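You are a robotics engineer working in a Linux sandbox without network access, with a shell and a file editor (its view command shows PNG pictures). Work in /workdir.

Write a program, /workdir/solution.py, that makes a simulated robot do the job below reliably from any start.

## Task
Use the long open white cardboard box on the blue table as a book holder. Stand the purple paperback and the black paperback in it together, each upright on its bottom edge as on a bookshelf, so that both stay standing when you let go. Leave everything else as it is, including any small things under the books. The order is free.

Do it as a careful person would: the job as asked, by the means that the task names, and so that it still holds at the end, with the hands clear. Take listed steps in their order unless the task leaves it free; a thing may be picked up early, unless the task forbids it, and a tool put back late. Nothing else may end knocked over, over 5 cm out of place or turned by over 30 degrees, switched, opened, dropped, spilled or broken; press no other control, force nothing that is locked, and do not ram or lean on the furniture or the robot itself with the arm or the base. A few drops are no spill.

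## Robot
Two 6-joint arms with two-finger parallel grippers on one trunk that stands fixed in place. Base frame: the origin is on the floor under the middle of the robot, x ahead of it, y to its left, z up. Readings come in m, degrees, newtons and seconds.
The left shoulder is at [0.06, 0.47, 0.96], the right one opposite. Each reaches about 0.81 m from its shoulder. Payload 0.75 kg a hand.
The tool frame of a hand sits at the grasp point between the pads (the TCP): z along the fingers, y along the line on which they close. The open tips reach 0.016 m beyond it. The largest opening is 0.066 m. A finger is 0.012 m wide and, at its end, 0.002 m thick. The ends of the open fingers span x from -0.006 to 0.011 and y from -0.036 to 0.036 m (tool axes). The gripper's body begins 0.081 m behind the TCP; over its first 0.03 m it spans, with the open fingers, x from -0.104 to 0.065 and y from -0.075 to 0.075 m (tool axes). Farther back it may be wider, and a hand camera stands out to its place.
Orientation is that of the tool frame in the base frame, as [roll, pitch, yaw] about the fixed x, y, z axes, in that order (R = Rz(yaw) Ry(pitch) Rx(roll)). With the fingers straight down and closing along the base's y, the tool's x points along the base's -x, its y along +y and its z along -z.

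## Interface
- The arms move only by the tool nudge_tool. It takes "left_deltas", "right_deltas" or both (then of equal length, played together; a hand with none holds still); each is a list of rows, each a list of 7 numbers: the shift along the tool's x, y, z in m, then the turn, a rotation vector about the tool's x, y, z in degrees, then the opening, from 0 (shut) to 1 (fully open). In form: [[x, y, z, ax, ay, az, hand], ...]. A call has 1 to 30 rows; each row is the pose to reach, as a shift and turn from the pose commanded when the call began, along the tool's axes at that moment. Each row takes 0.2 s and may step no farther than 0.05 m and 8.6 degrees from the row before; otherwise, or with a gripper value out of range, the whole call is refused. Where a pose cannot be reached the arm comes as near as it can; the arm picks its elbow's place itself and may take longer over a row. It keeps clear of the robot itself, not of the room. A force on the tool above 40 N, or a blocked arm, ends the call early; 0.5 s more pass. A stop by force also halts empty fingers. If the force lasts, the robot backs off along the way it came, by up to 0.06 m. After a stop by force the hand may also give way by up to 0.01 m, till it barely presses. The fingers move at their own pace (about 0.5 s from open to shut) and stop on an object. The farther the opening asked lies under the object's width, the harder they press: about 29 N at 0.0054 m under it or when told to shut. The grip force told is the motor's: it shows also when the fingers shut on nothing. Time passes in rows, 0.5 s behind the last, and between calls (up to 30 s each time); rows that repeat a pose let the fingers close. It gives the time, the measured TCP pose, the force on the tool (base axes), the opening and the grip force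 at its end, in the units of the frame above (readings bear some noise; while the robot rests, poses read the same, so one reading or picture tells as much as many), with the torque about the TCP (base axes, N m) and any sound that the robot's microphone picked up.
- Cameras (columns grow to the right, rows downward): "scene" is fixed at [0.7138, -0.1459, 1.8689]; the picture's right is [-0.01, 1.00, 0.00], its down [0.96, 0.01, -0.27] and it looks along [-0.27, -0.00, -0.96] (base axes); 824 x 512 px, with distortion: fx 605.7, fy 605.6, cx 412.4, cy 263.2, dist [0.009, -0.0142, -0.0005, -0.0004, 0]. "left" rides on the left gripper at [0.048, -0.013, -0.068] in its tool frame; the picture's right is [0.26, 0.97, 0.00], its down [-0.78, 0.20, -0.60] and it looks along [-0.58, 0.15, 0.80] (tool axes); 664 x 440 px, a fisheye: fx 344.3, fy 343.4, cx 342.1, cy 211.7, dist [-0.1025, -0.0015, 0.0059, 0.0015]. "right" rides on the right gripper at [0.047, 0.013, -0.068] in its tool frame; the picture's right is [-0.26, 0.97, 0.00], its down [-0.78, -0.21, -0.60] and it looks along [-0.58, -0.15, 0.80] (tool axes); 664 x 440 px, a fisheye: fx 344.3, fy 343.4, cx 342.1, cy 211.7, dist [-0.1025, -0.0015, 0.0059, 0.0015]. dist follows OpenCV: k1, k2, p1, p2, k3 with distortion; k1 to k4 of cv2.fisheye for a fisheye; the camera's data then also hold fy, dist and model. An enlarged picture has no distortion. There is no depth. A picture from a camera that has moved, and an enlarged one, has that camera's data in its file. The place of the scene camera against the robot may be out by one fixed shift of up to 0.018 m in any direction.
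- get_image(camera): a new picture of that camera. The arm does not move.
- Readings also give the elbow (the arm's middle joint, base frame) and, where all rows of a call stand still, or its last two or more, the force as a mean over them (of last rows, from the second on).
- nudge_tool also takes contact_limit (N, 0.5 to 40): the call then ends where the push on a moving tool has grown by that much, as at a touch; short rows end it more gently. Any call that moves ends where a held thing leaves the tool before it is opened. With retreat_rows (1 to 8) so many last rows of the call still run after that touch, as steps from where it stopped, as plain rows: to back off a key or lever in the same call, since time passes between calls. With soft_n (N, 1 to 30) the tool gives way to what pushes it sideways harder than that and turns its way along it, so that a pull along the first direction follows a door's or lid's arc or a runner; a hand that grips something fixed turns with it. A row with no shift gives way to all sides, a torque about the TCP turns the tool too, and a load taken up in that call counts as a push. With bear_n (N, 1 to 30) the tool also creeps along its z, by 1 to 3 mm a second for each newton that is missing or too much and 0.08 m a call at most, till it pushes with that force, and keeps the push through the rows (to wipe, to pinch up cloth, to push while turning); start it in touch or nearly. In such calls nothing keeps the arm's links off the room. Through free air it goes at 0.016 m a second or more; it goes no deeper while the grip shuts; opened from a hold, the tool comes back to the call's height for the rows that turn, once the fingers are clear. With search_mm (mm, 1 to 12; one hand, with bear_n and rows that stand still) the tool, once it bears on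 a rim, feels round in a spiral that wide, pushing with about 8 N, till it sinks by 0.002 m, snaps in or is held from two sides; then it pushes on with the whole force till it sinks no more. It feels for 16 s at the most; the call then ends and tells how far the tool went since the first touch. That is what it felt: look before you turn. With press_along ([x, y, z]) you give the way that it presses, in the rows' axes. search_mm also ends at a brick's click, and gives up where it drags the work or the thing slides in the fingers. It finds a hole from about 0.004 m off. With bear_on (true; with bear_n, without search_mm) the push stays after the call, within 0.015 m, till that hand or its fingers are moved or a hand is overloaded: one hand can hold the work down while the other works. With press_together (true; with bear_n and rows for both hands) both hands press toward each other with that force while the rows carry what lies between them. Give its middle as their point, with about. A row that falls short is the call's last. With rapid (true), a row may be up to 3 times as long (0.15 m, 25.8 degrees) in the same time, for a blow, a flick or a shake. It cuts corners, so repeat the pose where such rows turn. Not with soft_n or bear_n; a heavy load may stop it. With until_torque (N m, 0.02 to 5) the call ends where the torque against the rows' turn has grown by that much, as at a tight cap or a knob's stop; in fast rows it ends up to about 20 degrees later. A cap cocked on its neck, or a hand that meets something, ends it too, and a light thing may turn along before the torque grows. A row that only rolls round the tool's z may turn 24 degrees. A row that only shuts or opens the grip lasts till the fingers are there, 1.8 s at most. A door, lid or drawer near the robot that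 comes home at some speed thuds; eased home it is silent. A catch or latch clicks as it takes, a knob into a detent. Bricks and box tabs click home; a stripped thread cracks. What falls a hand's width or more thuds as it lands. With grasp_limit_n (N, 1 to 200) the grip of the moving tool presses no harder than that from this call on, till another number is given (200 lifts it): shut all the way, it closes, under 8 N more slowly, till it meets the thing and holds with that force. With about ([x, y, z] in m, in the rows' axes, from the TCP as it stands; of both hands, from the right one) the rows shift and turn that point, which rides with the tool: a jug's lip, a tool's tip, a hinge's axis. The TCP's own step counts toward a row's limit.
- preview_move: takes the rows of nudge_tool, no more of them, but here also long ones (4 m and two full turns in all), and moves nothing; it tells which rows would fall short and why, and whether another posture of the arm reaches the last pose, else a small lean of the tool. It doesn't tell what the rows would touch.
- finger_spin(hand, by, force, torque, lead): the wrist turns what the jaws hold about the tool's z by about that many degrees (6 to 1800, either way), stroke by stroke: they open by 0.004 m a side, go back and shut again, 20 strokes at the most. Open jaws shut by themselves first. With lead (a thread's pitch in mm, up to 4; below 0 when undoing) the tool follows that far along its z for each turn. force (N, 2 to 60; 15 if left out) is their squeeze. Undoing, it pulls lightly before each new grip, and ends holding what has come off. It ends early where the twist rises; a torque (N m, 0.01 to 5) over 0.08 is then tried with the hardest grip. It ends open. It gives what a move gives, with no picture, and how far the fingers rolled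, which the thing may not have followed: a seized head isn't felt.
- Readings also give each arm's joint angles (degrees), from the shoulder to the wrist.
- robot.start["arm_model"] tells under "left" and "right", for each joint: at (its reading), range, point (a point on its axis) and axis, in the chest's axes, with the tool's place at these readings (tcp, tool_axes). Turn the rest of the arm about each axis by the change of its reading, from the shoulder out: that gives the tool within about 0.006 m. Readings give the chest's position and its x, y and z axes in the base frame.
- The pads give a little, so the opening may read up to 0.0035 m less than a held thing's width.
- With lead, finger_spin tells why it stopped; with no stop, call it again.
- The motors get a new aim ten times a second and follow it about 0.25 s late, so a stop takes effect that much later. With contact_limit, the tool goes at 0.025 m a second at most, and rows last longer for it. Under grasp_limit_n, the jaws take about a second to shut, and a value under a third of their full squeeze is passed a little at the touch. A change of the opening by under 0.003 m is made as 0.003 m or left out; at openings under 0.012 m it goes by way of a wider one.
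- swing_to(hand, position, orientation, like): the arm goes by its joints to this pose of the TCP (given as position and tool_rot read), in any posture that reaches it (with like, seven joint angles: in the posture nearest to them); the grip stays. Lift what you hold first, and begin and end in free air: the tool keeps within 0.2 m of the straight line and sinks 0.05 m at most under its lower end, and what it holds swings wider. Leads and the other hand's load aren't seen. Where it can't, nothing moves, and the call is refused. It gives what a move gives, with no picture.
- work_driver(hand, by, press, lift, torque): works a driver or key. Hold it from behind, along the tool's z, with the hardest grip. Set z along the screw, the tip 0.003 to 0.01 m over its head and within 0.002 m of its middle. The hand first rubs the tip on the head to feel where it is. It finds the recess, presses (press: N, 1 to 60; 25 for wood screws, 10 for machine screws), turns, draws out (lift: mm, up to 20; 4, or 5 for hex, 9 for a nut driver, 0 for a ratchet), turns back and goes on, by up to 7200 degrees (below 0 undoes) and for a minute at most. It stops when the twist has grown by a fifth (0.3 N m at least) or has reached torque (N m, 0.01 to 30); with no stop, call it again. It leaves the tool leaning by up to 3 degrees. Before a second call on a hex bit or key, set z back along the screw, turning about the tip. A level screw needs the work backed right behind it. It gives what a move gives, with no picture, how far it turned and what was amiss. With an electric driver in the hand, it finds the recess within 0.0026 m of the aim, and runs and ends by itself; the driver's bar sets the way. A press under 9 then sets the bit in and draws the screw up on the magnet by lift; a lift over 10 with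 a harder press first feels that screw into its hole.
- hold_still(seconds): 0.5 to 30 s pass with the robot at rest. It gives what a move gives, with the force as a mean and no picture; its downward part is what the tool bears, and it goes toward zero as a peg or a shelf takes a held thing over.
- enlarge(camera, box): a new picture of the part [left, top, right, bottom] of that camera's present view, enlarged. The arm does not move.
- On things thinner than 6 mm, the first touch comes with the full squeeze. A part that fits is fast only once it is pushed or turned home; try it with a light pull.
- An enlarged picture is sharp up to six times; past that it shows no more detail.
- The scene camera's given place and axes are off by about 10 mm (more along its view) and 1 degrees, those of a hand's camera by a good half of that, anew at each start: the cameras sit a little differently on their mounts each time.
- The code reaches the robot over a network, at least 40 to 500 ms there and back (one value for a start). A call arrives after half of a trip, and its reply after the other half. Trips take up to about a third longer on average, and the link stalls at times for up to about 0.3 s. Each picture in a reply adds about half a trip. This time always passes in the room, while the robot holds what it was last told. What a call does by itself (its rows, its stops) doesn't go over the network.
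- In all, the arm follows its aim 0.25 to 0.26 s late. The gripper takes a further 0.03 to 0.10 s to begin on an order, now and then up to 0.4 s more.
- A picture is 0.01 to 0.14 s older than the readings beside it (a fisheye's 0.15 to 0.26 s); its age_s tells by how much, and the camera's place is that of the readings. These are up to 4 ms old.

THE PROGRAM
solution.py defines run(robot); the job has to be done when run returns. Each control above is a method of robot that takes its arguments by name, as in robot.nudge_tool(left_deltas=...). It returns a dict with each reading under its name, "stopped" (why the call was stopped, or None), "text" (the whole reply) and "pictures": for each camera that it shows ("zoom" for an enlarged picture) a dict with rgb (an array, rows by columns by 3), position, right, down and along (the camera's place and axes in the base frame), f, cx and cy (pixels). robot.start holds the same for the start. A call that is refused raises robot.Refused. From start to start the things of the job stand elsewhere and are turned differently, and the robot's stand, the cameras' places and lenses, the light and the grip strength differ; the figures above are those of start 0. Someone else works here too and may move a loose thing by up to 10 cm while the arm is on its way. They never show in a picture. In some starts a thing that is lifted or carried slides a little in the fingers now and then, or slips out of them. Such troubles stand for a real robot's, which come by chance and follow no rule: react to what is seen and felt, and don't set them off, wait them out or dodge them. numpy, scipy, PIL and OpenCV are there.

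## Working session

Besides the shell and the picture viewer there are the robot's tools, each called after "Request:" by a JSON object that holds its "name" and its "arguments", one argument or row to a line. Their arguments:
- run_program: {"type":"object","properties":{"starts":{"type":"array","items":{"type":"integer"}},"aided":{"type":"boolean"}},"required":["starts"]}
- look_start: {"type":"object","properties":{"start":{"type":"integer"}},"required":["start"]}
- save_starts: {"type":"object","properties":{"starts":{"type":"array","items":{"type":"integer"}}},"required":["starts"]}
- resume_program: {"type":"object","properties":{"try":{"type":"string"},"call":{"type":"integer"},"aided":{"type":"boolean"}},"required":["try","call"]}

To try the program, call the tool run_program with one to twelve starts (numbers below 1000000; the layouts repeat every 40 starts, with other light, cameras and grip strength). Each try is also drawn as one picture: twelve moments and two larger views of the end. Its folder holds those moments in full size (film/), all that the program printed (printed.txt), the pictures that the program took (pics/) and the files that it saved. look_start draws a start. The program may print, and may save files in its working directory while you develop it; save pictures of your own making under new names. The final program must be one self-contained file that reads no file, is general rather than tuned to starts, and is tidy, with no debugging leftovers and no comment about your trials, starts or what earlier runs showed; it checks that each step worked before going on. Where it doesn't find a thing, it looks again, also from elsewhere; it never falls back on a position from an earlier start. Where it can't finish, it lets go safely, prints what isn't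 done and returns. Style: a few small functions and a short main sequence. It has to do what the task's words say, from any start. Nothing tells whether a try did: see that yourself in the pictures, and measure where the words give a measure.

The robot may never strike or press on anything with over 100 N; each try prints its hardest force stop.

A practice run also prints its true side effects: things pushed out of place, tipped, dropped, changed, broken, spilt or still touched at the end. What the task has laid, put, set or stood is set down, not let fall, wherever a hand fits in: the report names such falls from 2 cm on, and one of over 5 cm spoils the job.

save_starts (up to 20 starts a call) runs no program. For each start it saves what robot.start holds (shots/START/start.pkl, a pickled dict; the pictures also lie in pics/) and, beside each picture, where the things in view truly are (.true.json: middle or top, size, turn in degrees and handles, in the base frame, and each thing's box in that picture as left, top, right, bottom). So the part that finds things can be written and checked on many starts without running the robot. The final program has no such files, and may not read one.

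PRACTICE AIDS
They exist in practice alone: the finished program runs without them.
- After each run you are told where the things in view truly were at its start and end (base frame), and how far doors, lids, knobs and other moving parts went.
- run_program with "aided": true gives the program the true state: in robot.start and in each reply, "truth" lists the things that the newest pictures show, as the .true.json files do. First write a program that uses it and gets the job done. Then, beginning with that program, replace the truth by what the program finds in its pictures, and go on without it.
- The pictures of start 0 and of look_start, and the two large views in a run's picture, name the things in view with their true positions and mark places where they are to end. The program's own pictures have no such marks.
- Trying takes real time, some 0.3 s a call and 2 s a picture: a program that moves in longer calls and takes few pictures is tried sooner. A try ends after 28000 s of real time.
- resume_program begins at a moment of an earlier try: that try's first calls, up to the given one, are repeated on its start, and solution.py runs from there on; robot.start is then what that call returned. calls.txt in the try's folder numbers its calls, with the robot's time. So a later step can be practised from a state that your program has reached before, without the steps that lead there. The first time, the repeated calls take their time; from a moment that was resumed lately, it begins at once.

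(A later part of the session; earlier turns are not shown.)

```bash
cd /workdir/dev; ls; wc -l p*.py; cat p0_head.py p1_see.py
```

```text
build.sh
cam.py
cams.pkl
close.pkl
dbg.py
exp1.py
exp2.py
exp3.py
kin.py
lib.py
lib_old.py
mont.py
mot.py
ov.py
p0_head.py
p1_old.py
p1_see.py
p2_level.py
p3_arm.py
p4_old.py
p4_plan.py
p5_job.py
p5_old.py
reach0.py
rect.py
show.py
t_acc.py
t_box.py
t_boxd.py
t_boxov.py
t_cam.py
t_close.py
t_close2.py
t_close3.py
t_crop.py
t_find.py
t_fing.py
t_fing2.py
t_lev.py
t_plan.py
t_rect.py
t_tilt.py
t_watch.py
t_watch2.py
tr.sh
truth.py
watch.pkl
   85 p0_head.py
  260 p1_old.py
  265 p1_see.py
   28 p2_level.py
  227 p3_arm.py
   77 p4_old.py
  118 p4_plan.py
  309 p5_job.py
  232 p5_old.py
 1601 total
"""Stand the purple and the black paperback upright in the open white box.

Poses are 4x4 matrices in the base frame. A book's frame has x toward its bottom
edge, y toward its fore-edge and z out of its front cover. The box's frame lies on
the table under its middle, with x along its length.
"""
import collections
import contextlib
import functools
import itertools
import warnings

import cv2
import numpy as np
from scipy.ndimage import distance_transform_edt, map_coordinates
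from scipy.spatial import Delaunay, cKDTree
from scipy.spatial.transform import Rotation

TABLE = 0.72
BOOK = np.array([0.178, 0.112, 0.022])
COVER_PICTURE = (-0.0155, 0.0584, -0.039, 0.0506)
BOX = np.array([0.226, 0.108, 0.072])
FLOOR = 0.0025
LANE, STAGGER = 0.025, 0.035
FREE_AIR = 0.89
DIRECTIONS = 18
SLANTS = (30, 45, 60, 75)
NAMES = ("purple", "black")
ROUNDS = 6
RANDOM = np.random.default_rng(0)
UP = np.array([0.0, 0.0, 1.0])


# ---------------------------------------------------------------- geometry

def pose(position=(0, 0, 0), turn=(0, 0, 0)):
    """A pose from a position and a rotation vector in degrees."""
    result = np.eye(4)
    result[:3, :3] = Rotation.from_rotvec(turn, degrees=True).as_matrix()
    result[:3, 3] = position
    return result


def frame(position, z, x):
    """A pose with the given z axis and an x axis as near to x as it can be."""
    z = np.asarray(z, float) / np.linalg.norm(z)
    y = np.cross(z, x)
    y /= np.linalg.norm(y)
    result = pose(position)
    result[:3, :3] = np.column_stack([np.cross(y, z), y, z])
    return result


def inv(p):
    return np.linalg.inv(p)


def place(p, points):
    """Points of a thing's own frame at its pose, or at each of many poses."""
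    shift = p[:3, 3] if p.ndim == 2 else p[:, None, :3, 3]
    return np.asarray(points) @ np.swapaxes(p[..., :3, :3], -1, -2) + shift


def turn_of(p):
    return Rotation.from_matrix(p[:3, :3]).as_rotvec(degrees=True)


def apart(a, b):
    """Distance (m) and angle (degrees) between two poses."""
    step = inv(a) @ b
    return np.linalg.norm(step[:3, 3]), np.linalg.norm(turn_of(step))


def heading(direction):
    return np.degrees(np.arctan2(direction[1], direction[0]))


def raised(p, height):
    return pose(height * UP) @ p


def backed(tool, distance):
    return tool @ pose((0, 0, -distance))


# ---------------------------------------------------------------- pictures

class View:
    """A picture together with its camera."""

    def __init__(self, picture, correction=np.eye(4)):
        self.data = picture
        self.rgb = picture["rgb"]
        self.camera = frame(picture["position"], picture["along"], picture["right"]) @ correction
        self.hidden = np.zeros(self.rgb.shape[:2], np.uint8)

    def pixels(self, points):
        """Where points of the base frame lie in the picture."""
        x, y, z = np.moveaxis(place(inv(self.camera), points), -1, 0)
        k = self.data.get("dist")
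        if self.data.get("model") == "fisheye":
            radius = np.hypot(x, y) + 1e-9
            angle = np.minimum(np.arctan2(radius, z), 1.4)
            scale = angle * np.polyval([k[3], k[2], k[1], k[0], 1], angle ** 2) / radius
        else:
            scale = 1 / np.maximum(z, 1e-3)
            if k is not None:
                r2 = np.minimum((x * x + y * y) * scale ** 2, 1.5)
                scale = scale * np.polyval([k[4], k[1], k[0], 1], r2)
        f = self.data["f"]
        return np.stack([f * x * scale + self.data["cx"],
                         self.data.get("fy", f) * y * scale + self.data["cy"]], -1)

    def shows(self, pixels):
        """Which pixels lie inside the picture and are not hidden by the robot."""
        height, width = self.hidden.shape
        column = np.clip(pixels[..., 0], 0, width - 1).astype(int)
        row = np.clip(pixels[..., 1], 0, height - 1).astype(int)
        inside = (column > 2) & (column < width - 3) & (row > 2) & (row < height - 3)
        return inside & (self.hidden[row, column] == 0)

    def hide(self, corners):
        """Mark the outline of a convex part of the robot as hiding what is behind it."""
        first, second = np.triu_indices(len(corners), 1)
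        points = np.linspace(corners[first], corners[second], 7).reshape(-1, 3)
        points = points[place(inv(self.camera), points)[:, 2] > 0.004]
        if len(points) > 2:
            outline = cv2.convexHull(np.clip(self.pixels(points), -3000, 3000).astype(np.int32))
            cv2.fillConvexPoly(self.hidden, outline, 1)

    def nearest_edges(self):
        """For each direction and pixel, the nearest point of a straight edge that faces that way."""
        points, angles = edge_points(self.rgb)
        tables = []
        for angle in np.arange(DIRECTIONS) * np.pi / DIRECTIONS:
            chosen = points[self.shows(points) & (np.abs(np.sin(angles - angle)) < 0.21)]
            exact = np.full((*self.hidden.shape, 2), -1e3, np.float32)
            exact[tuple(chosen.round().astype(int).T[::-1])] = chosen
            tables.append(exact[tuple(distance_transform_edt(exact[..., 0] < 0, return_distances=False, return_indices=True))])
        return np.array(tables)


def edge_points(rgb):
    """Points on the straight edges of a picture, and the angles of their normals."""
    image = cv2.GaussianBlur((rgb.astype(np.float32) / 255 + 0.02) ** 0.6, (0, 0), 1.1)
    gx, gy = (cv2.Sobel(image, cv2.CV_32F, *d, scale=0.125) for d in ((1, 0), (0, 1)))
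    strength = np.sqrt((gx * gx + gy * gy).sum(2))
    xx, yy, xy = (cv2.GaussianBlur((a * b).sum(2), (0, 0), 2.5) for a, b in ((gx, gx), (gy, gy), (gx, gy)))
    straightness = np.hypot(xx - yy, 2 * xy) / (xx + yy + 1e-12)
    row, column = np.nonzero((strength > max(0.008, 2.5 * np.median(strength))) & (straightness > 0.8))
    angle = 0.5 * np.arctan2(2 * xy, xx - yy)[row, column]
    points, normals = np.column_stack([column, row]), np.column_stack([np.cos(angle), np.sin(angle)])
    before, here, after = (map_coordinates(strength, (points + s * normals).T[::-1], order=1, mode="nearest")
                           for s in (-1, 0, 1))
    peak = (here > before) & (here >= after)
    offset = 0.5 * (before - after)[peak] / (before + after - 2 * here)[peak]
    return points[peak] + offset[:, None] * normals[peak], angle[peak]


# ---------------------------------------------------------------- shapes and their fit

def outline(segments, spacing):
    """Sample (start, end, normal, normal) edges: points, steps and both faces' normals."""
    rows = []
    for start, end, *normals in np.array(segments, float):
        length = np.linalg.norm(end - start)
        count = max(4, int(length / spacing))
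        for share in np.linspace(0.002 / length, 1 - 0.002 / length, 2 * count + 1)[1::2]:
            rows.append([start + share * (end - start), (end - start) / count, *normals])
    return np.array(rows).transpose(1, 0, 2)


def cuboid_edges(size):
    for along in range(3):
        a, b, c = np.roll(np.eye(3), -along, axis=0)
        for first, second in itertools.product((b, -b), (c, -c)):
            yield (first + second - a) * size / 2, (first + second + a) * size / 2, first, second


def level_rectangle(x0, x1, y0, y1, z):
    corners = [(x0, y0, z), (x1, y0, z), (x1, y1, z), (x0, y1, z)]
    return [(corners[i - 1], corners[i], UP, UP) for i in range(4)]


BOOK_SHAPE = outline([*cuboid_edges(BOOK), *level_rectangle(*COVER_PICTURE, BOOK[2] / 2)], 0.006)
BOX_SHAPE = outline([*level_rectangle(-BOX[0] / 2, BOX[0] / 2, -BOX[1] / 2, BOX[1] / 2, BOX[2]),
                     *((a, b, n, n) for a, b, _, _ in level_rectangle(-0.116, 0.116, -0.059, 0.059, 0)
                       for n in [np.sign(np.add(a, b))])], 0.005)
BOX_INSIDE = BOX_SHAPE[0, ::3] * (0.96, 0.92, 1)
PAGES = np.array([row for share in np.linspace(-0.46, 0.46, 12) for z in (-0.3, 0.3)
                  for row in ((BOOK * (-0.5, share, z), (-1, 0, 0)), (BOOK * (share, 0.5, z), (0, 1, 0)))]).transpose(1, 0, 2)
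FINGER_EDGES = np.array([[(-4.5, 34.8, 16), (7.5, 34.8, 16)], [(-3.6, 35, 14), (-25.3, 40.8, -47)],
                         [(7.9, 37.5, 14.5), (16, 55, -25.6)], [(4.7, 38.3, -20), (9.5, 41.3, -46.5)]]) / 1000
FINGERS_SHAPE = outline([(*edge * (1, sign, 1), (1, 0, 0), -UP) for edge in FINGER_EDGES for sign in (1, -1)], 0.002)


def moved(guess, steps):
    """Poses reached from guess by steps (shift in m, turn in degrees) in its own axes."""
    result = np.tile(np.eye(4), (len(steps), 1, 1))
    result[:, :3, :3] = Rotation.from_rotvec(steps[:, 3:], degrees=True).as_matrix()
    result[:, :3, 3] = steps[:, :3]
    return guess @ result


def match(view, shape, poses):
    """Pair a shape's edge points, for many poses, with the picture's edges.

    Gives each point's offset from its partner across the edge and its whole distance (pixels),
    the offset's slope with the pose, and the visible length of edge that the point stands for.
    """
    points, strides, first, second = shape
    world = place(poses, points)
    pixels = view.pixels(world)
    slopes = np.stack([view.pixels(world + 1e-4 * poses[:, None, :3, i]) - pixels for i in range(3)], -1) * 1e4
    tangents = np.einsum("hnij,nj->hni", slopes, strides)
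    lengths = np.linalg.norm(tangents, axis=-1)
    normals = tangents[..., ::-1] * (1, -1) / (lengths[..., None] + 1e-9)
    rays = (view.camera[:3, 3] - world) @ poses[:, :3, :3]
    facing = np.maximum((rays * first).sum(-1), (rays * second).sum(-1)) / np.linalg.norm(rays, axis=-1)
    seen = (facing > np.where((first == second).all(-1), 0.3, 0.02)) & view.shows(pixels)
    direction = (np.arctan2(normals[..., 1], normals[..., 0]) * DIRECTIONS / np.pi).round().astype(int) % DIRECTIONS
    column, row = np.moveaxis(pixels.round().astype(int) * seen[..., None], -1, 0)
    gaps = view.nearest_edges[direction, row, column] - pixels
    by_shift = np.einsum("hni,hnij->hnj", normals, slopes)
    slopes = np.concatenate([by_shift, np.radians(np.cross(points, by_shift))], -1)
    return (gaps * normals).sum(-1), np.linalg.norm(gaps, axis=-1), slopes, seen * lengths


Fit = collections.namedtuple("Fit", "pose share doubt")


def doubt_of(shift, turn):
    """The covariance of a pose that is unsure by so many m along and degrees about its own axes."""
    return np.diag(np.concatenate([shift * np.ones(3), turn * np.ones(3)]) ** 2)


def fit(view, shape, guess, doubt, tolerance=1.5, starts=1000, colour=None):
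    """The pose near guess at which a shape's edges lie on the picture's edges.

    Many starts are refined and thinned out; gives the best, the share of its edges that
    were found and the doubt left. colour tells for many poses how well the picture's colours suit them.
    """
    random = np.random.default_rng(0)
    steps, boldness = random.multivariate_normal(np.zeros(6), doubt, starts), random.uniform(0.15, 1, (starts, 1))
    steps[0], trust = 0, inv(doubt)
    shape = shape[:, match(view, shape, moved(guess, steps[:50]))[3].any(0)]
    for reach, keep in ((18, 1), (12, 0.5), (8, 0.6), (6, 1), (4, 0.5), (3, 1), (2, 0.4), (0, 1), (0, 1), (0, 0)):
        poses = moved(guess, steps)
        offsets, distances, slopes, lengths = match(view, shape, poses)
        within = tolerance * np.maximum(reach * boldness, 1.5)
        weights = lengths * (distances < 1.5 * within + 2) * np.exp(-(offsets / within) ** 2) / (5 * within ** 2)
        weighted = slopes.transpose(0, 2, 1) * weights[:, None]
        normal, pull = weighted @ slopes + trust, (weighted @ offsets[..., None])[..., 0] - steps @ trust
        slack = tolerance * max(1, reach / 4)
        hits = lengths * (distances < 2 * slack + 2) * np.exp(-0.5 * (offsets / slack) ** 2)
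        share = hits.sum(1) / (lengths.sum(1) + 40) * (colour(poses) if colour else 1)
        best = np.argsort(0.005 * (steps @ trust * steps).sum(1) - share)[:max(1, int(keep * len(steps)))]
        steps, boldness = (steps + np.linalg.solve(normal, pull[..., None])[..., 0])[best], boldness[best]
    return Fit(moved(guess, steps)[0], share[best[0]], inv(normal[best[0]]))


def in_sight(view, points, parts):
    """Which points none of these convex parts hides from the camera."""
    rays = np.linspace(points, view.camera[:3, 3], 250)[1:]
    return sum((Delaunay(part).find_simplex(rays) >= 0 for part in parts), np.zeros(rays.shape[:2])).max(0) == 0


def unhidden(view, shape, guess, parts):
    return shape[:, in_sight(view, place(guess, shape[0]), parts)]


def tint(view, image, points):
    """A test of poses: how bright the image is where these points of the thing lie."""
    def test(poses):
        return map_coordinates(image, view.pixels(place(poses, points)).T[::-1], order=0, mode="nearest").mean(0) ** 2
    return test


def fit_box(view, guess, doubt, parts=(), starts=1000):
    """The box in a picture; no table may show through it."""
    not_table = 1 - colours(cv2.GaussianBlur(view.rgb, (0, 0), 1) / 255)[0]
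    return fit(view, unhidden(view, BOX_SHAPE, guess, parts), guess, doubt, 1.5, starts, tint(view, not_table, BOX_INSIDE))


def fit_upright(view, guess, doubt, parts=()):
    """An upright book seen from above, where the pale edges of its pages show."""
    pale = np.clip(2.5 * view.rgb.min(2) / np.percentile(view.rgb[..., 1], 99) - 0.3, 0, 1)
    points, normals = PAGES
    toward = place(inv(guess), view.camera[:3, 3]) - points
    pages = points[((toward * normals).sum(1) > 0.15) & in_sight(view, place(guess, points), parts)]
    if len(pages) < 6:
        return Fit(guess, 0.0, doubt)
    return fit(view, unhidden(view, BOOK_SHAPE, guess, parts), guess, doubt, colour=tint(view, pale, pages))


# ---------------------------------------------------------------- finding things on the table

MAP_STEP, MAP_CELLS, MAP_MIDDLE = 0.003, 400, np.array([0.55, 0.0])


def map_points(cells, angle):
    """Base x, y of cells (row, column) of a map of the table turned by angle."""
    turn = pose(turn=(0, 0, angle))[:2, :2]
    return MAP_MIDDLE + (np.asarray(cells) - (MAP_CELLS - 1) / 2) * MAP_STEP @ turn.T


def table_map(view, height):
    """The picture seen from straight above at that height, and which cells it covers."""
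    flat = map_points(np.moveaxis(np.indices((MAP_CELLS, MAP_CELLS)), 0, -1), 0)
    pixels = view.pixels(np.dstack([flat, np.full(flat.shape[:2], height)])).astype(np.float32)
    smooth = cv2.GaussianBlur(view.rgb, (0, 0), 0.8).astype(np.float32) / 255
    return cv2.remap(smooth, pixels, None, cv2.INTER_LINEAR), view.shows(pixels).astype(np.float32)


def colours(image):
    """How blue, purple and bright each cell is, from 0 to 1."""
    red, green, blue = np.moveaxis(image, -1, 0) + 0.02
    is_blue = np.clip((blue / red - 1.6) / 0.5, 0, 1)
    is_purple = np.clip((np.minimum(red, blue) / green - 1.1) / 0.15, 0, 1)
    return is_blue, is_purple, np.clip((green / np.percentile(green, 90) - 0.3) / 0.3, 0, 1)


def rectangles(image, covered, size, inside, count=12):
    """The best places (x, y, heading) for a rectangle with edges round it and that filling."""
    length, width = (np.asarray(size[:2]) / MAP_STEP / 2).round().astype(int)
    layers = np.dstack([(image + 0.02) ** 0.6, covered, inside, colours(image)[0]])
    merits, angles = np.full(covered.shape, -9.0, np.float32), np.zeros(covered.shape)
    for angle in range(-90, 90, 3):
        turning = cv2.getRotationMatrix2D([(MAP_CELLS - 1) / 2] * 2, angle, 1)
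        turned = cv2.warpAffine(layers, turning, covered.shape)
        known, filling, is_blue = np.moveaxis(turned[..., 3:], -1, 0)
        merit = cv2.blur(np.where(known > 0.99, filling, 0.3), (2 * width - 5, 2 * length - 5))
        for axis, offset, window in ((0, length, (2 * width, 1)), (1, width, (1, 2 * length))):
            step = np.linalg.norm(np.gradient(turned[..., :3], axis=axis), axis=2)
            step = cv2.dilate(np.minimum(step / 0.06, 1), np.ones((3, 3)))
            step, beside = (cv2.blur(np.where(known > 0.99, a, 0.3), window) for a in (step, is_blue))
            for sign in (1, -1):
                merit += 0.25 * np.roll(step, sign * offset, axis) + 0.1 * np.roll(beside, sign * (offset + 9), axis)
        merit = cv2.warpAffine(merit, turning, covered.shape, flags=cv2.INTER_LINEAR | cv2.WARP_INVERSE_MAP)
        angles[merit > merits] = angle
        merits = np.maximum(merit, merits)
    found = []
    for _ in range(count):
        cell = np.unravel_index(merits.argmax(), merits.shape)
        found.append((merits[cell], *map_points(cell, 0), -angles[cell]))
        cv2.circle(merits, (int(cell[1]), int(cell[0])), 14, -9, -1)
    return found
```

```bash
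cd /workdir/dev; cat p2_level.py p3_arm.py p4_plan.py
```

```text
def rays_of(view, pixels):
    """Unit rays, in the base frame, through pixels of a picture without fisheye."""
    data = view.data
    matrix = np.array([[data["f"], 0, data["cx"]], [0, data.get("fy", data["f"]), data["cy"]], [0, 0, 1]])
    flat = cv2.undistortPoints(pixels.reshape(-1, 1, 2).astype(float), matrix, data.get("dist"))[:, 0]
    rays = np.column_stack([flat, np.ones(len(flat))]) @ view.camera[:3, :3].T
    return rays / np.linalg.norm(rays, axis=1, keepdims=True)


def levelling(view):
    """The small turn of a camera that makes the room's straight lines run level and square."""
    grey = cv2.cvtColor(view.rgb, cv2.COLOR_RGB2GRAY)
    lines = cv2.createLineSegmentDetector(cv2.LSD_REFINE_STD, 1.0, 0.6, 1.0).detect(grey)[0].reshape(-1, 2, 2)
    lengths = np.linalg.norm(lines[:, 0] - lines[:, 1], axis=1)
    lines, lengths = lines[lengths > 25], lengths[lengths > 25]
    planes = np.cross(rays_of(view, lines[:, 0]), rays_of(view, lines[:, 1]))
    planes /= np.linalg.norm(planes, axis=1, keepdims=True)
    doubts = 0.05 + 10 / lengths
    turn = np.zeros(3)
    for slack in (3, 2, 1.5, 1, 0.7, 0.5, 0.3, 0.2, 0.1, 0, 0, 0):
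        turned = planes @ pose(turn=turn)[:3, :3].T
        axes = np.eye(3)[np.abs(turned[:, :2]).argmin(1)]
        errors, slopes = np.degrees((turned * axes).sum(1)), np.cross(turned, axes)
        weighted = slopes.T * (1 + (errors / (2 * doubts + slack)) ** 2) ** -2 / doubts ** 2
        turn -= np.linalg.solve(weighted @ slopes + np.eye(3), weighted @ errors + turn)
    return pose(turn=turn)[:3, :3]




# ---------------------------------------------------------------- the arms

class Trouble(Exception):
    """A step that did not work."""


def block(low, high):
    return np.array(list(itertools.product(*zip(low, high))), float)


def fingers(width):
    """Corners of both fingers, in the tool frame, at that opening."""
    one = np.vstack([block((-0.006, 0.001, 0.017), (0.01, 0.006, 0.017)), block((-0.033, 0.008, -0.08), (0.028, 0.04, -0.055))])
    return [(one + (0, width / 2, 0)) * (1, sign, 1) for sign in (1, -1)]


PALM = [block((-0.03, -0.075, -0.125), (0.025, 0.075, -0.081)), block((-0.115, -0.022, -0.135), (-0.02, 0.022, -0.08)),
        block((0.02, -0.025, -0.1), (0.062, 0.025, -0.056)), block((-0.03, -0.03, -0.24), (0.03, 0.03, -0.125))]
BOOK_CORNERS = block(-BOOK / 2, BOOK / 2)
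BOX_CORNERS = block(BOX * (-0.5, -0.5, 0), BOX * (0.5, 0.5, 1))


def hand_parts(tool, width):
    return [place(tool, part) for part in PALM + fingers(width)]


def filled(parts):
    """The corners of convex parts and the points midway between them."""
    return np.unique(np.vstack([((p[:, None] + p) / 2).reshape(-1, 3) for p in parts]).round(3), axis=0)


HAND_POINTS = filled([*PALM, block((-0.006, -0.04, -0.06), (0.011, 0.04, 0.016))])


def between(start, end, step=0.02, angle=4.0):
    """Poses on the straight way from start to end, without the start."""
    distance, turn = apart(start, end)
    shares = np.linspace(0, 1, 1 + int(np.ceil(max(distance / step, turn / angle, 1))))[1:]
    change = inv(start) @ end
    return moved(start, np.outer(shares, [*change[:3, 3], *turn_of(change)]))


class Arm:
    """One arm: its readings, its kinematics and its moves."""

    LINKS, BEND = (0.3059, 0.3, 0.1997), 11.31
    LOW, HIGH = np.array([[-175, -104, 2, -175, -105, -175], [175, 70, 178, 175, 126, 175]])

    def __init__(self, robot, side, readings):
        self.robot, self.side, self.readings = robot, side, readings
        self.sign = 1 if side == "left" else -1
        self.shoulder = np.array([0.06, 0.47 * self.sign, 0.96])
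        self.mirror = np.array([-self.sign, 1, 1, -self.sign, 1, -self.sign])
        self.opening, self.mounting, self.camera = 1.0, np.eye(4), None
        self.load, self.slant, self.held, self.since = None, None, None, 0

    @property
    def tool(self):
        turn = Rotation.from_euler("xyz", self.readings[self.side + "_tool_rot"], degrees=True)
        return pose(self.readings[self.side + "_position"], turn.as_rotvec(degrees=True))

    @property
    def joints(self):
        return np.delete(self.readings[self.side + "_joint angles"], 2)

    @property
    def width(self):
        return self.readings[self.side + "_gripper_width"]

    def points(self, joints):
        """Points on the hand, the forearm and the held book for each row of joint angles."""
        tools, elbows = self.forward(joints)
        local = np.vstack([HAND_POINTS, place(self.held, filled([BOOK_CORNERS]))]) if self.load else HAND_POINTS
        wrists = tools[:, :3, 3] - self.LINKS[2] * tools[:, :3, 2]
        return np.concatenate([place(tools, local), np.linspace(elbows, wrists, 8, axis=1)], 1)

    def parts(self):
        """The hand, the forearm and the held book as convex parts."""
        forearm = self.points(self.joints)[0, -8:, None] + block((-0.04,) * 3, (0.04,) * 3)
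        book = [place(self.tool @ self.held, BOOK_CORNERS)] if self.load else []
        return [*hand_parts(self.tool, self.width), forearm.reshape(-1, 3), *book]

    def forward(self, joints):
        """The tool's pose and the elbow's place for each row of joint angles."""
        q = np.atleast_2d(joints) * self.mirror
        upper = Rotation.from_euler("ZY", q[:, :2] + (0, self.BEND), degrees=True)
        fore = Rotation.from_euler("ZY", np.column_stack([q[:, 0], q[:, 1] + q[:, 2]]), degrees=True)
        hand = fore * Rotation.from_euler("ZYZ", q[:, 3:], degrees=True)
        elbows = self.shoulder + upper.apply(self.LINKS[0] * UP)
        tools = np.tile(np.eye(4), (len(q), 1, 1))
        tools[:, :3, :3] = hand.as_matrix()
        tools[:, :3, 3] = elbows + fore.apply(self.LINKS[1] * UP) + hand.apply(self.LINKS[2] * UP)
        return tools, elbows

    def inverse(self, tools, flip):
        """Joint angles for each tool pose, with the wrist bent one way or the other."""
        upper, fore, hand = self.LINKS
        x, y, z = (tools[:, :3, 3] - hand * tools[:, :3, 2] - self.shoulder).T
        elbow = np.arccos(np.clip((x * x + y * y + z * z - upper ** 2 - fore ** 2) / (2 * upper * fore), -1, 1))
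        lean = np.arctan2(np.hypot(x, y), z) - np.arctan2(fore * np.sin(elbow), upper + fore * np.cos(elbow))
        waist = np.arctan2(y, x)
        m = Rotation.from_euler("ZY", np.column_stack([waist, lean + elbow])).inv().as_matrix() @ tools[:, :3, :3]
        wrist = (np.arctan2(flip * m[:, 1, 2], flip * m[:, 0, 2]), flip * np.arccos(np.clip(m[:, 2, 2], -1, 1)),
                 np.arctan2(flip * m[:, 2, 1], -flip * m[:, 2, 0]))
        angles = np.degrees(np.column_stack([waist, lean, elbow, *wrist]))
        return (angles + (0, -self.BEND, self.BEND, 0, 0, 0)) * self.mirror

    def postures(self, stations):
        """Both ways to pass straight through these poses: the strain and the first joint angles.

        The strain grows toward the joints' limits, full stretch and a straight wrist; 1 is as much as is safe.
        """
        tools = np.concatenate([stations[:1], *map(between, stations, stations[1:])])
        for flip in (1, -1):
            q = self.inverse(tools, flip)
            room = np.minimum(q - self.LOW, self.HIGH - q).min()
            jump = np.abs(np.diff(q, axis=0)).max(initial=0)
            yield max(0, (75 - q[:, 2].min()) / 36, (25 - room) / 20, jump / 40, (25 - np.abs(q[:, 4]).min()) / 20), q[0]

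    def posture(self, stations, like=None):
        """The strain and first joint angles of the way that is easy and near to the given angles."""
        like = self.joints if like is None else like
        return min(self.postures(stations), key=lambda way: way[0] ** 4 + np.abs(way[1] - like).sum() / 1500)

    def view(self):
        """A new picture of the hand's camera."""
        view = View(self.robot.get_image(camera=self.side)["pictures"][self.side], self.mounting)
        for finger in fingers(self.width):
            view.hide(place(self.tool, finger))
        return view

    def calibrate(self):
        """Find how the hand's camera sits on its mount from where it shows the open fingers."""
        view = View(self.robot.get_image(camera=self.side)["pictures"][self.side])
        tool, share, _ = fit(view, FINGERS_SHAPE, self.tool, doubt_of(0.005, 0.3), 2.5)
        if share > 0.5:
            self.mounting = inv(view.camera) @ self.tool @ inv(tool) @ view.camera
        self.camera = inv(self.tool) @ view.camera @ self.mounting

    def call(self, control, **arguments):
        """Run one control of the robot; a stop or a refusal is a Trouble."""
        try:
            reply = getattr(self.robot, control)(**arguments)
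        except self.robot.Refused as refusal:
            raise Trouble(f"the {self.side} arm refused a move: {refusal}") from refusal
        self.readings.update(reply)
        if reply["stopped"]:
            raise Trouble(f"the {self.side} arm stopped: {reply['stopped']}")

    def shift(self, target, step=0.02):
        """Move straight by as much as the target lies from the tool."""
        start = self.tool
        way = between(start, target, step)
        for first in range(0, len(way), 30):
            steps = inv(way[first - 1] if first else start) @ way[first:first + 30]
            rows = [[*s[:3, 3].tolist(), *turn_of(s).tolist(), self.opening] for s in steps]
            self.call("nudge_tool", **{self.side + "_deltas": rows})

    def go(self, target, step=0.02, tries=6):
        """Move straight to the target, and again for what the soft joints fell short.

        Near full stretch the joints' friction alone can read as a force, so one stop is borne.
        """
        stops = 0
        for _ in range(tries):
            try:
                self.shift(target, step)
            except Trouble:
                stops += 1
                if stops > 1:
                    raise
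            distance, angle = apart(self.tool, target)
            if distance < 0.0025 and angle < 0.8:
                return

    def lower(self, seconds):
        """Creep straight down for that long, or till what is held rests on something."""
        self.call("nudge_tool", bear_n=3, press_along=(-UP @ self.tool[:3, :3]).tolist(),
                  **{self.side + "_deltas": [[0, 0, 0, 0, 0, 0, self.opening]] * round(5 * seconds)})

    def set_fingers(self, opening, rows=3):
        openings = np.linspace(self.opening, opening, rows + 1)[1:].tolist()
        self.opening = opening
        self.call("nudge_tool", **{self.side + "_deltas": [[0, 0, 0, 0, 0, 0, o] for o in [*openings, opening]]})

    def grips(self):
        return abs(self.width - BOOK[2]) < 0.005

    def check_grip(self):
        if not self.grips():
            raise Trouble(f"the {self.side} hand does not hold the book")

    def let_go(self):
        """Open the fingers slowly and draw them back along themselves."""
        self.set_fingers(max(self.opening, 0.8), 8)
        self.load = None
        self.go(backed(self.tool, 0.08), 0.01, 1)
        self.set_fingers(1.0, 1)

    def travel(self, stations, obstacles, like=None):
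        """Swing through free air to the first of these poses, in a posture that suits them all."""
        start, goal = self.joints, self.posture(stations, like)[1]
        if np.abs(goal - start).max() < 5:
            return
        for end in self.route(start, goal, obstacles):
            for joints in np.linspace(start, end, 1 + int(np.ceil(np.abs(end - start).max() / 45)))[1:]:
                tool = self.forward(joints)[0][0]
                self.call("swing_to", hand=self.side, position=tool[:3, 3].tolist(), like=np.insert(joints, 2, 0).tolist(),
                          orientation=Rotation.from_matrix(tool[:3, :3]).as_euler("xyz", degrees=True).tolist())
            start = end

    def route(self, start, goal, obstacles):
        """Joint angles to pass through so that all stays high and clear of the obstacles' points."""
        tree = cKDTree(obstacles)
        noise = RANDOM.normal(size=(250, 6)) * (15, 25, 25, 40, 40, 40) * np.linspace(0, 1, 250)[:, None]
        vias = np.clip((start + goal) / 2 + noise, self.LOW + 10, self.HIGH - 10)
        vias[:, 2] = np.maximum(vias[:, 2], 35)
        lengths = sum(np.linalg.norm((vias - end) * (2, 2, 2, 1, 1, 1), axis=1) for end in (start, goal))
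        for via in vias[np.argsort(lengths)]:
            points = self.points(np.vstack([np.linspace(start, via, 14), np.linspace(via, goal, 14)]))
            nearest = tree.query(points, distance_upper_bound=0.07)[0]
            room = np.minimum(points[..., 2] - FREE_AIR, nearest - 0.07).min(1)
            if np.all(room >= np.minimum(0, np.linspace(room[0], room[-1], len(room))) - 0.005):
                return via, goal
        raise Trouble(f"no free way for the {self.side} arm")


# ---------------------------------------------------------------- grips and plans

def grip(arm, slant):
    """The tool in a book's frame, slanting in over one top corner, with a finger on each cover."""
    cos, sin = np.cos(np.radians(slant)), np.sin(np.radians(slant))
    along = np.array([cos, -arm.sign * sin, 0])
    tips = np.array([0.026 - BOOK[0] / 2, 0.02 * arm.sign, 0])
    return frame(tips - 0.016 * along, along, (sin, arm.sign * cos, 0))


def dipped(tool, angle):
    """The tool with its fingers pointing lower by that angle."""
    axis = np.cross(UP, tool[:3, 2])
    return tool @ pose(turn=angle * (axis / np.linalg.norm(axis)) @ tool[:3, :3])


def overlooking(book, hold):
    """The tool's pose from which its camera shows the whole of a lying book."""
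    tool = dipped(book @ hold @ pose(turn=(0, 20, 0)), 36)
    tool[:3, 3] = book[:3, 3] - tool[:3, :3] @ (-0.11, 0, 0.15) + 0.035 * UP
    return tool


def taking_stations(book, hold):
    """Tool poses for a lying book: above it, looking at its corner, before it, round it, and lifted."""
    tool = raised(dipped(book @ hold, 5), 0.007)
    looking = raised(tool @ pose((0.03, 0, -0.085)), 0.05)
    return [raised(looking, 0.06), looking, tool @ pose((0.012, 0, -0.055)), tool, raised(tool, 0.17)]


def standing_at(box, along, across, way, arm):
    """An upright book in the box, for an arm that reaches in along way times the box's x."""
    return box @ frame((along, across, FLOOR + BOOK[0] / 2), (0, way * arm.sign, 0), -UP)


def placing_stations(goal, hold):
    """Tool poses for standing a book: short of the box, over it, in it, drawn back and up."""
    tool = goal @ hold
    back = -tool[:3, 2] * (1, 1, 0) / np.linalg.norm(tool[:2, 2])
    away = backed(tool, 0.08)
    return [pose(0.09 * back + 0.21 * UP) @ tool, raised(tool, 0.105), tool, away, pose(0.04 * back + 0.09 * UP) @ away]


def watching(arm, target, azimuth):
    """The tool's pose from which its camera looks at the target from that side, slightly downward."""
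    along = pose(turn=(0, 0, azimuth))[:3, :3] @ (0.33, 0, -0.12)
    return frame(target - along, along, np.cross(UP, along)) @ inv(arm.camera)


def viewpoint(watcher, holder, goal, standing):
    """The pose from which the free hand best sees a book go to its goal."""
    target, stations = goal[:3, 3] + 0.07 * UP, placing_stations(goal, inv(holder.held))
    flip = np.sign(holder.posture(stations)[1][4])
    busy = cKDTree(holder.points(holder.inverse(np.array(stations), flip)).reshape(-1, 3))

    def cost(azimuth):
        strain, joints = watcher.posture([watching(watcher, target, azimuth)], np.zeros(6))
        crowding = max(0, 0.12 - busy.query(watcher.points(joints)[0])[0].min())
        slant = abs((azimuth - heading(stations[0][:3, 2]) + 180) % 360 - 180)
        behind = sum(np.cos(np.radians(azimuth - heading(goal[:3, 3] - book[:3, 3]))) > 0.3 for book in standing)
        return strain ** 4 + 30 * crowding + min(abs(slant - 50) + 10, abs(slant - 140)) / 100 + 0.3 * behind

    return watching(watcher, target, min(range(-180, 180, 10), key=lambda a: cost(a) + RANDOM.uniform(0, 0.05)))


Move = collections.namedtuple("Move", "cost joints arm slant slot")
Plan = collections.namedtuple("Plan", "cost take stand")


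def slots_beside(other=None):
    """Places (along, across, way) in the box, beside the book that stands there at (along, across) if any.

    The second book stays nearer to its hand than the first, so that the fingers have room to open.
    """
    if other is None:
        return list(itertools.product((-0.018, 0, 0.018), (LANE, -LANE), (1, -1)))
    across = np.clip(other[1] - np.sign(other[1]) * 2 * LANE, -LANE - 0.004, LANE + 0.004)
    return [(other[0] - STAGGER * way, across, way) for way in (1, -1) if abs(other[0] - STAGGER * way) < 0.045]


def ways_to_take(arms, book, solids):
    for arm, slant in itertools.product(arms, SLANTS):
        stations = taking_stations(book, grip(arm, slant))
        hand = place(np.array(stations), HAND_POINTS)
        blocked = any((Delaunay(solid).find_simplex(hand) >= 0).any() for solid in solids)
        for strain, joints in arm.postures(stations):
            yield Move(strain ** 4 + 3 * blocked + abs(slant - 55) / 300, joints, arm, slant, None)


def ways_to_stand(arms, box, slots):
    for arm, slant, slot in itertools.product(arms, SLANTS, slots):
        for strain, joints in arm.postures(placing_stations(standing_at(box, *slot, arm), grip(arm, slant))):
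            yield Move(strain ** 4 + (slot[0] / 0.09) ** 2 + abs(slant - 55) / 300, joints, arm, slant, slot)


def best_plan(takes, stands):
    """The easiest pair of a way to take a book and a way to stand it, with a handover if need be."""
    def cost(take, stand):
        if take.arm is stand.arm:
            return np.abs(take.joints - stand.joints).sum() / 1500 + 99 * (take.slant != stand.slant)
        return 1 + abs(take.joints[3]) / 1500 + 99 * (min(take.slant, stand.slant) < 45 or take.slant + stand.slant < 105)

    return min((Plan(take.cost + stand.cost + cost(take, stand), take, stand) for take, stand in itertools.product(takes, stands)),
               key=lambda plan: plan.cost)


def first_of_two(arms, box, takes):
    """Which book to stand first, and how, so that the other is easy as well."""
    options = []
    for slot in slots_beside():
        now, later = (list(ways_to_stand(arms, box, slots)) for slots in ([slot], slots_beside(slot)))
        for one, other in itertools.permutations(takes):
            first, second = best_plan(takes[one], now), best_plan(takes[other], later)
            hiding = place(inv(box), second.stand.arm.shoulder * (1, -1, 1))[1] * slot[1] > 0
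            options.append((first.cost + second.cost + 0.2 * hiding, one, first))
    return min(options, key=lambda option: option[0])[1:]
```

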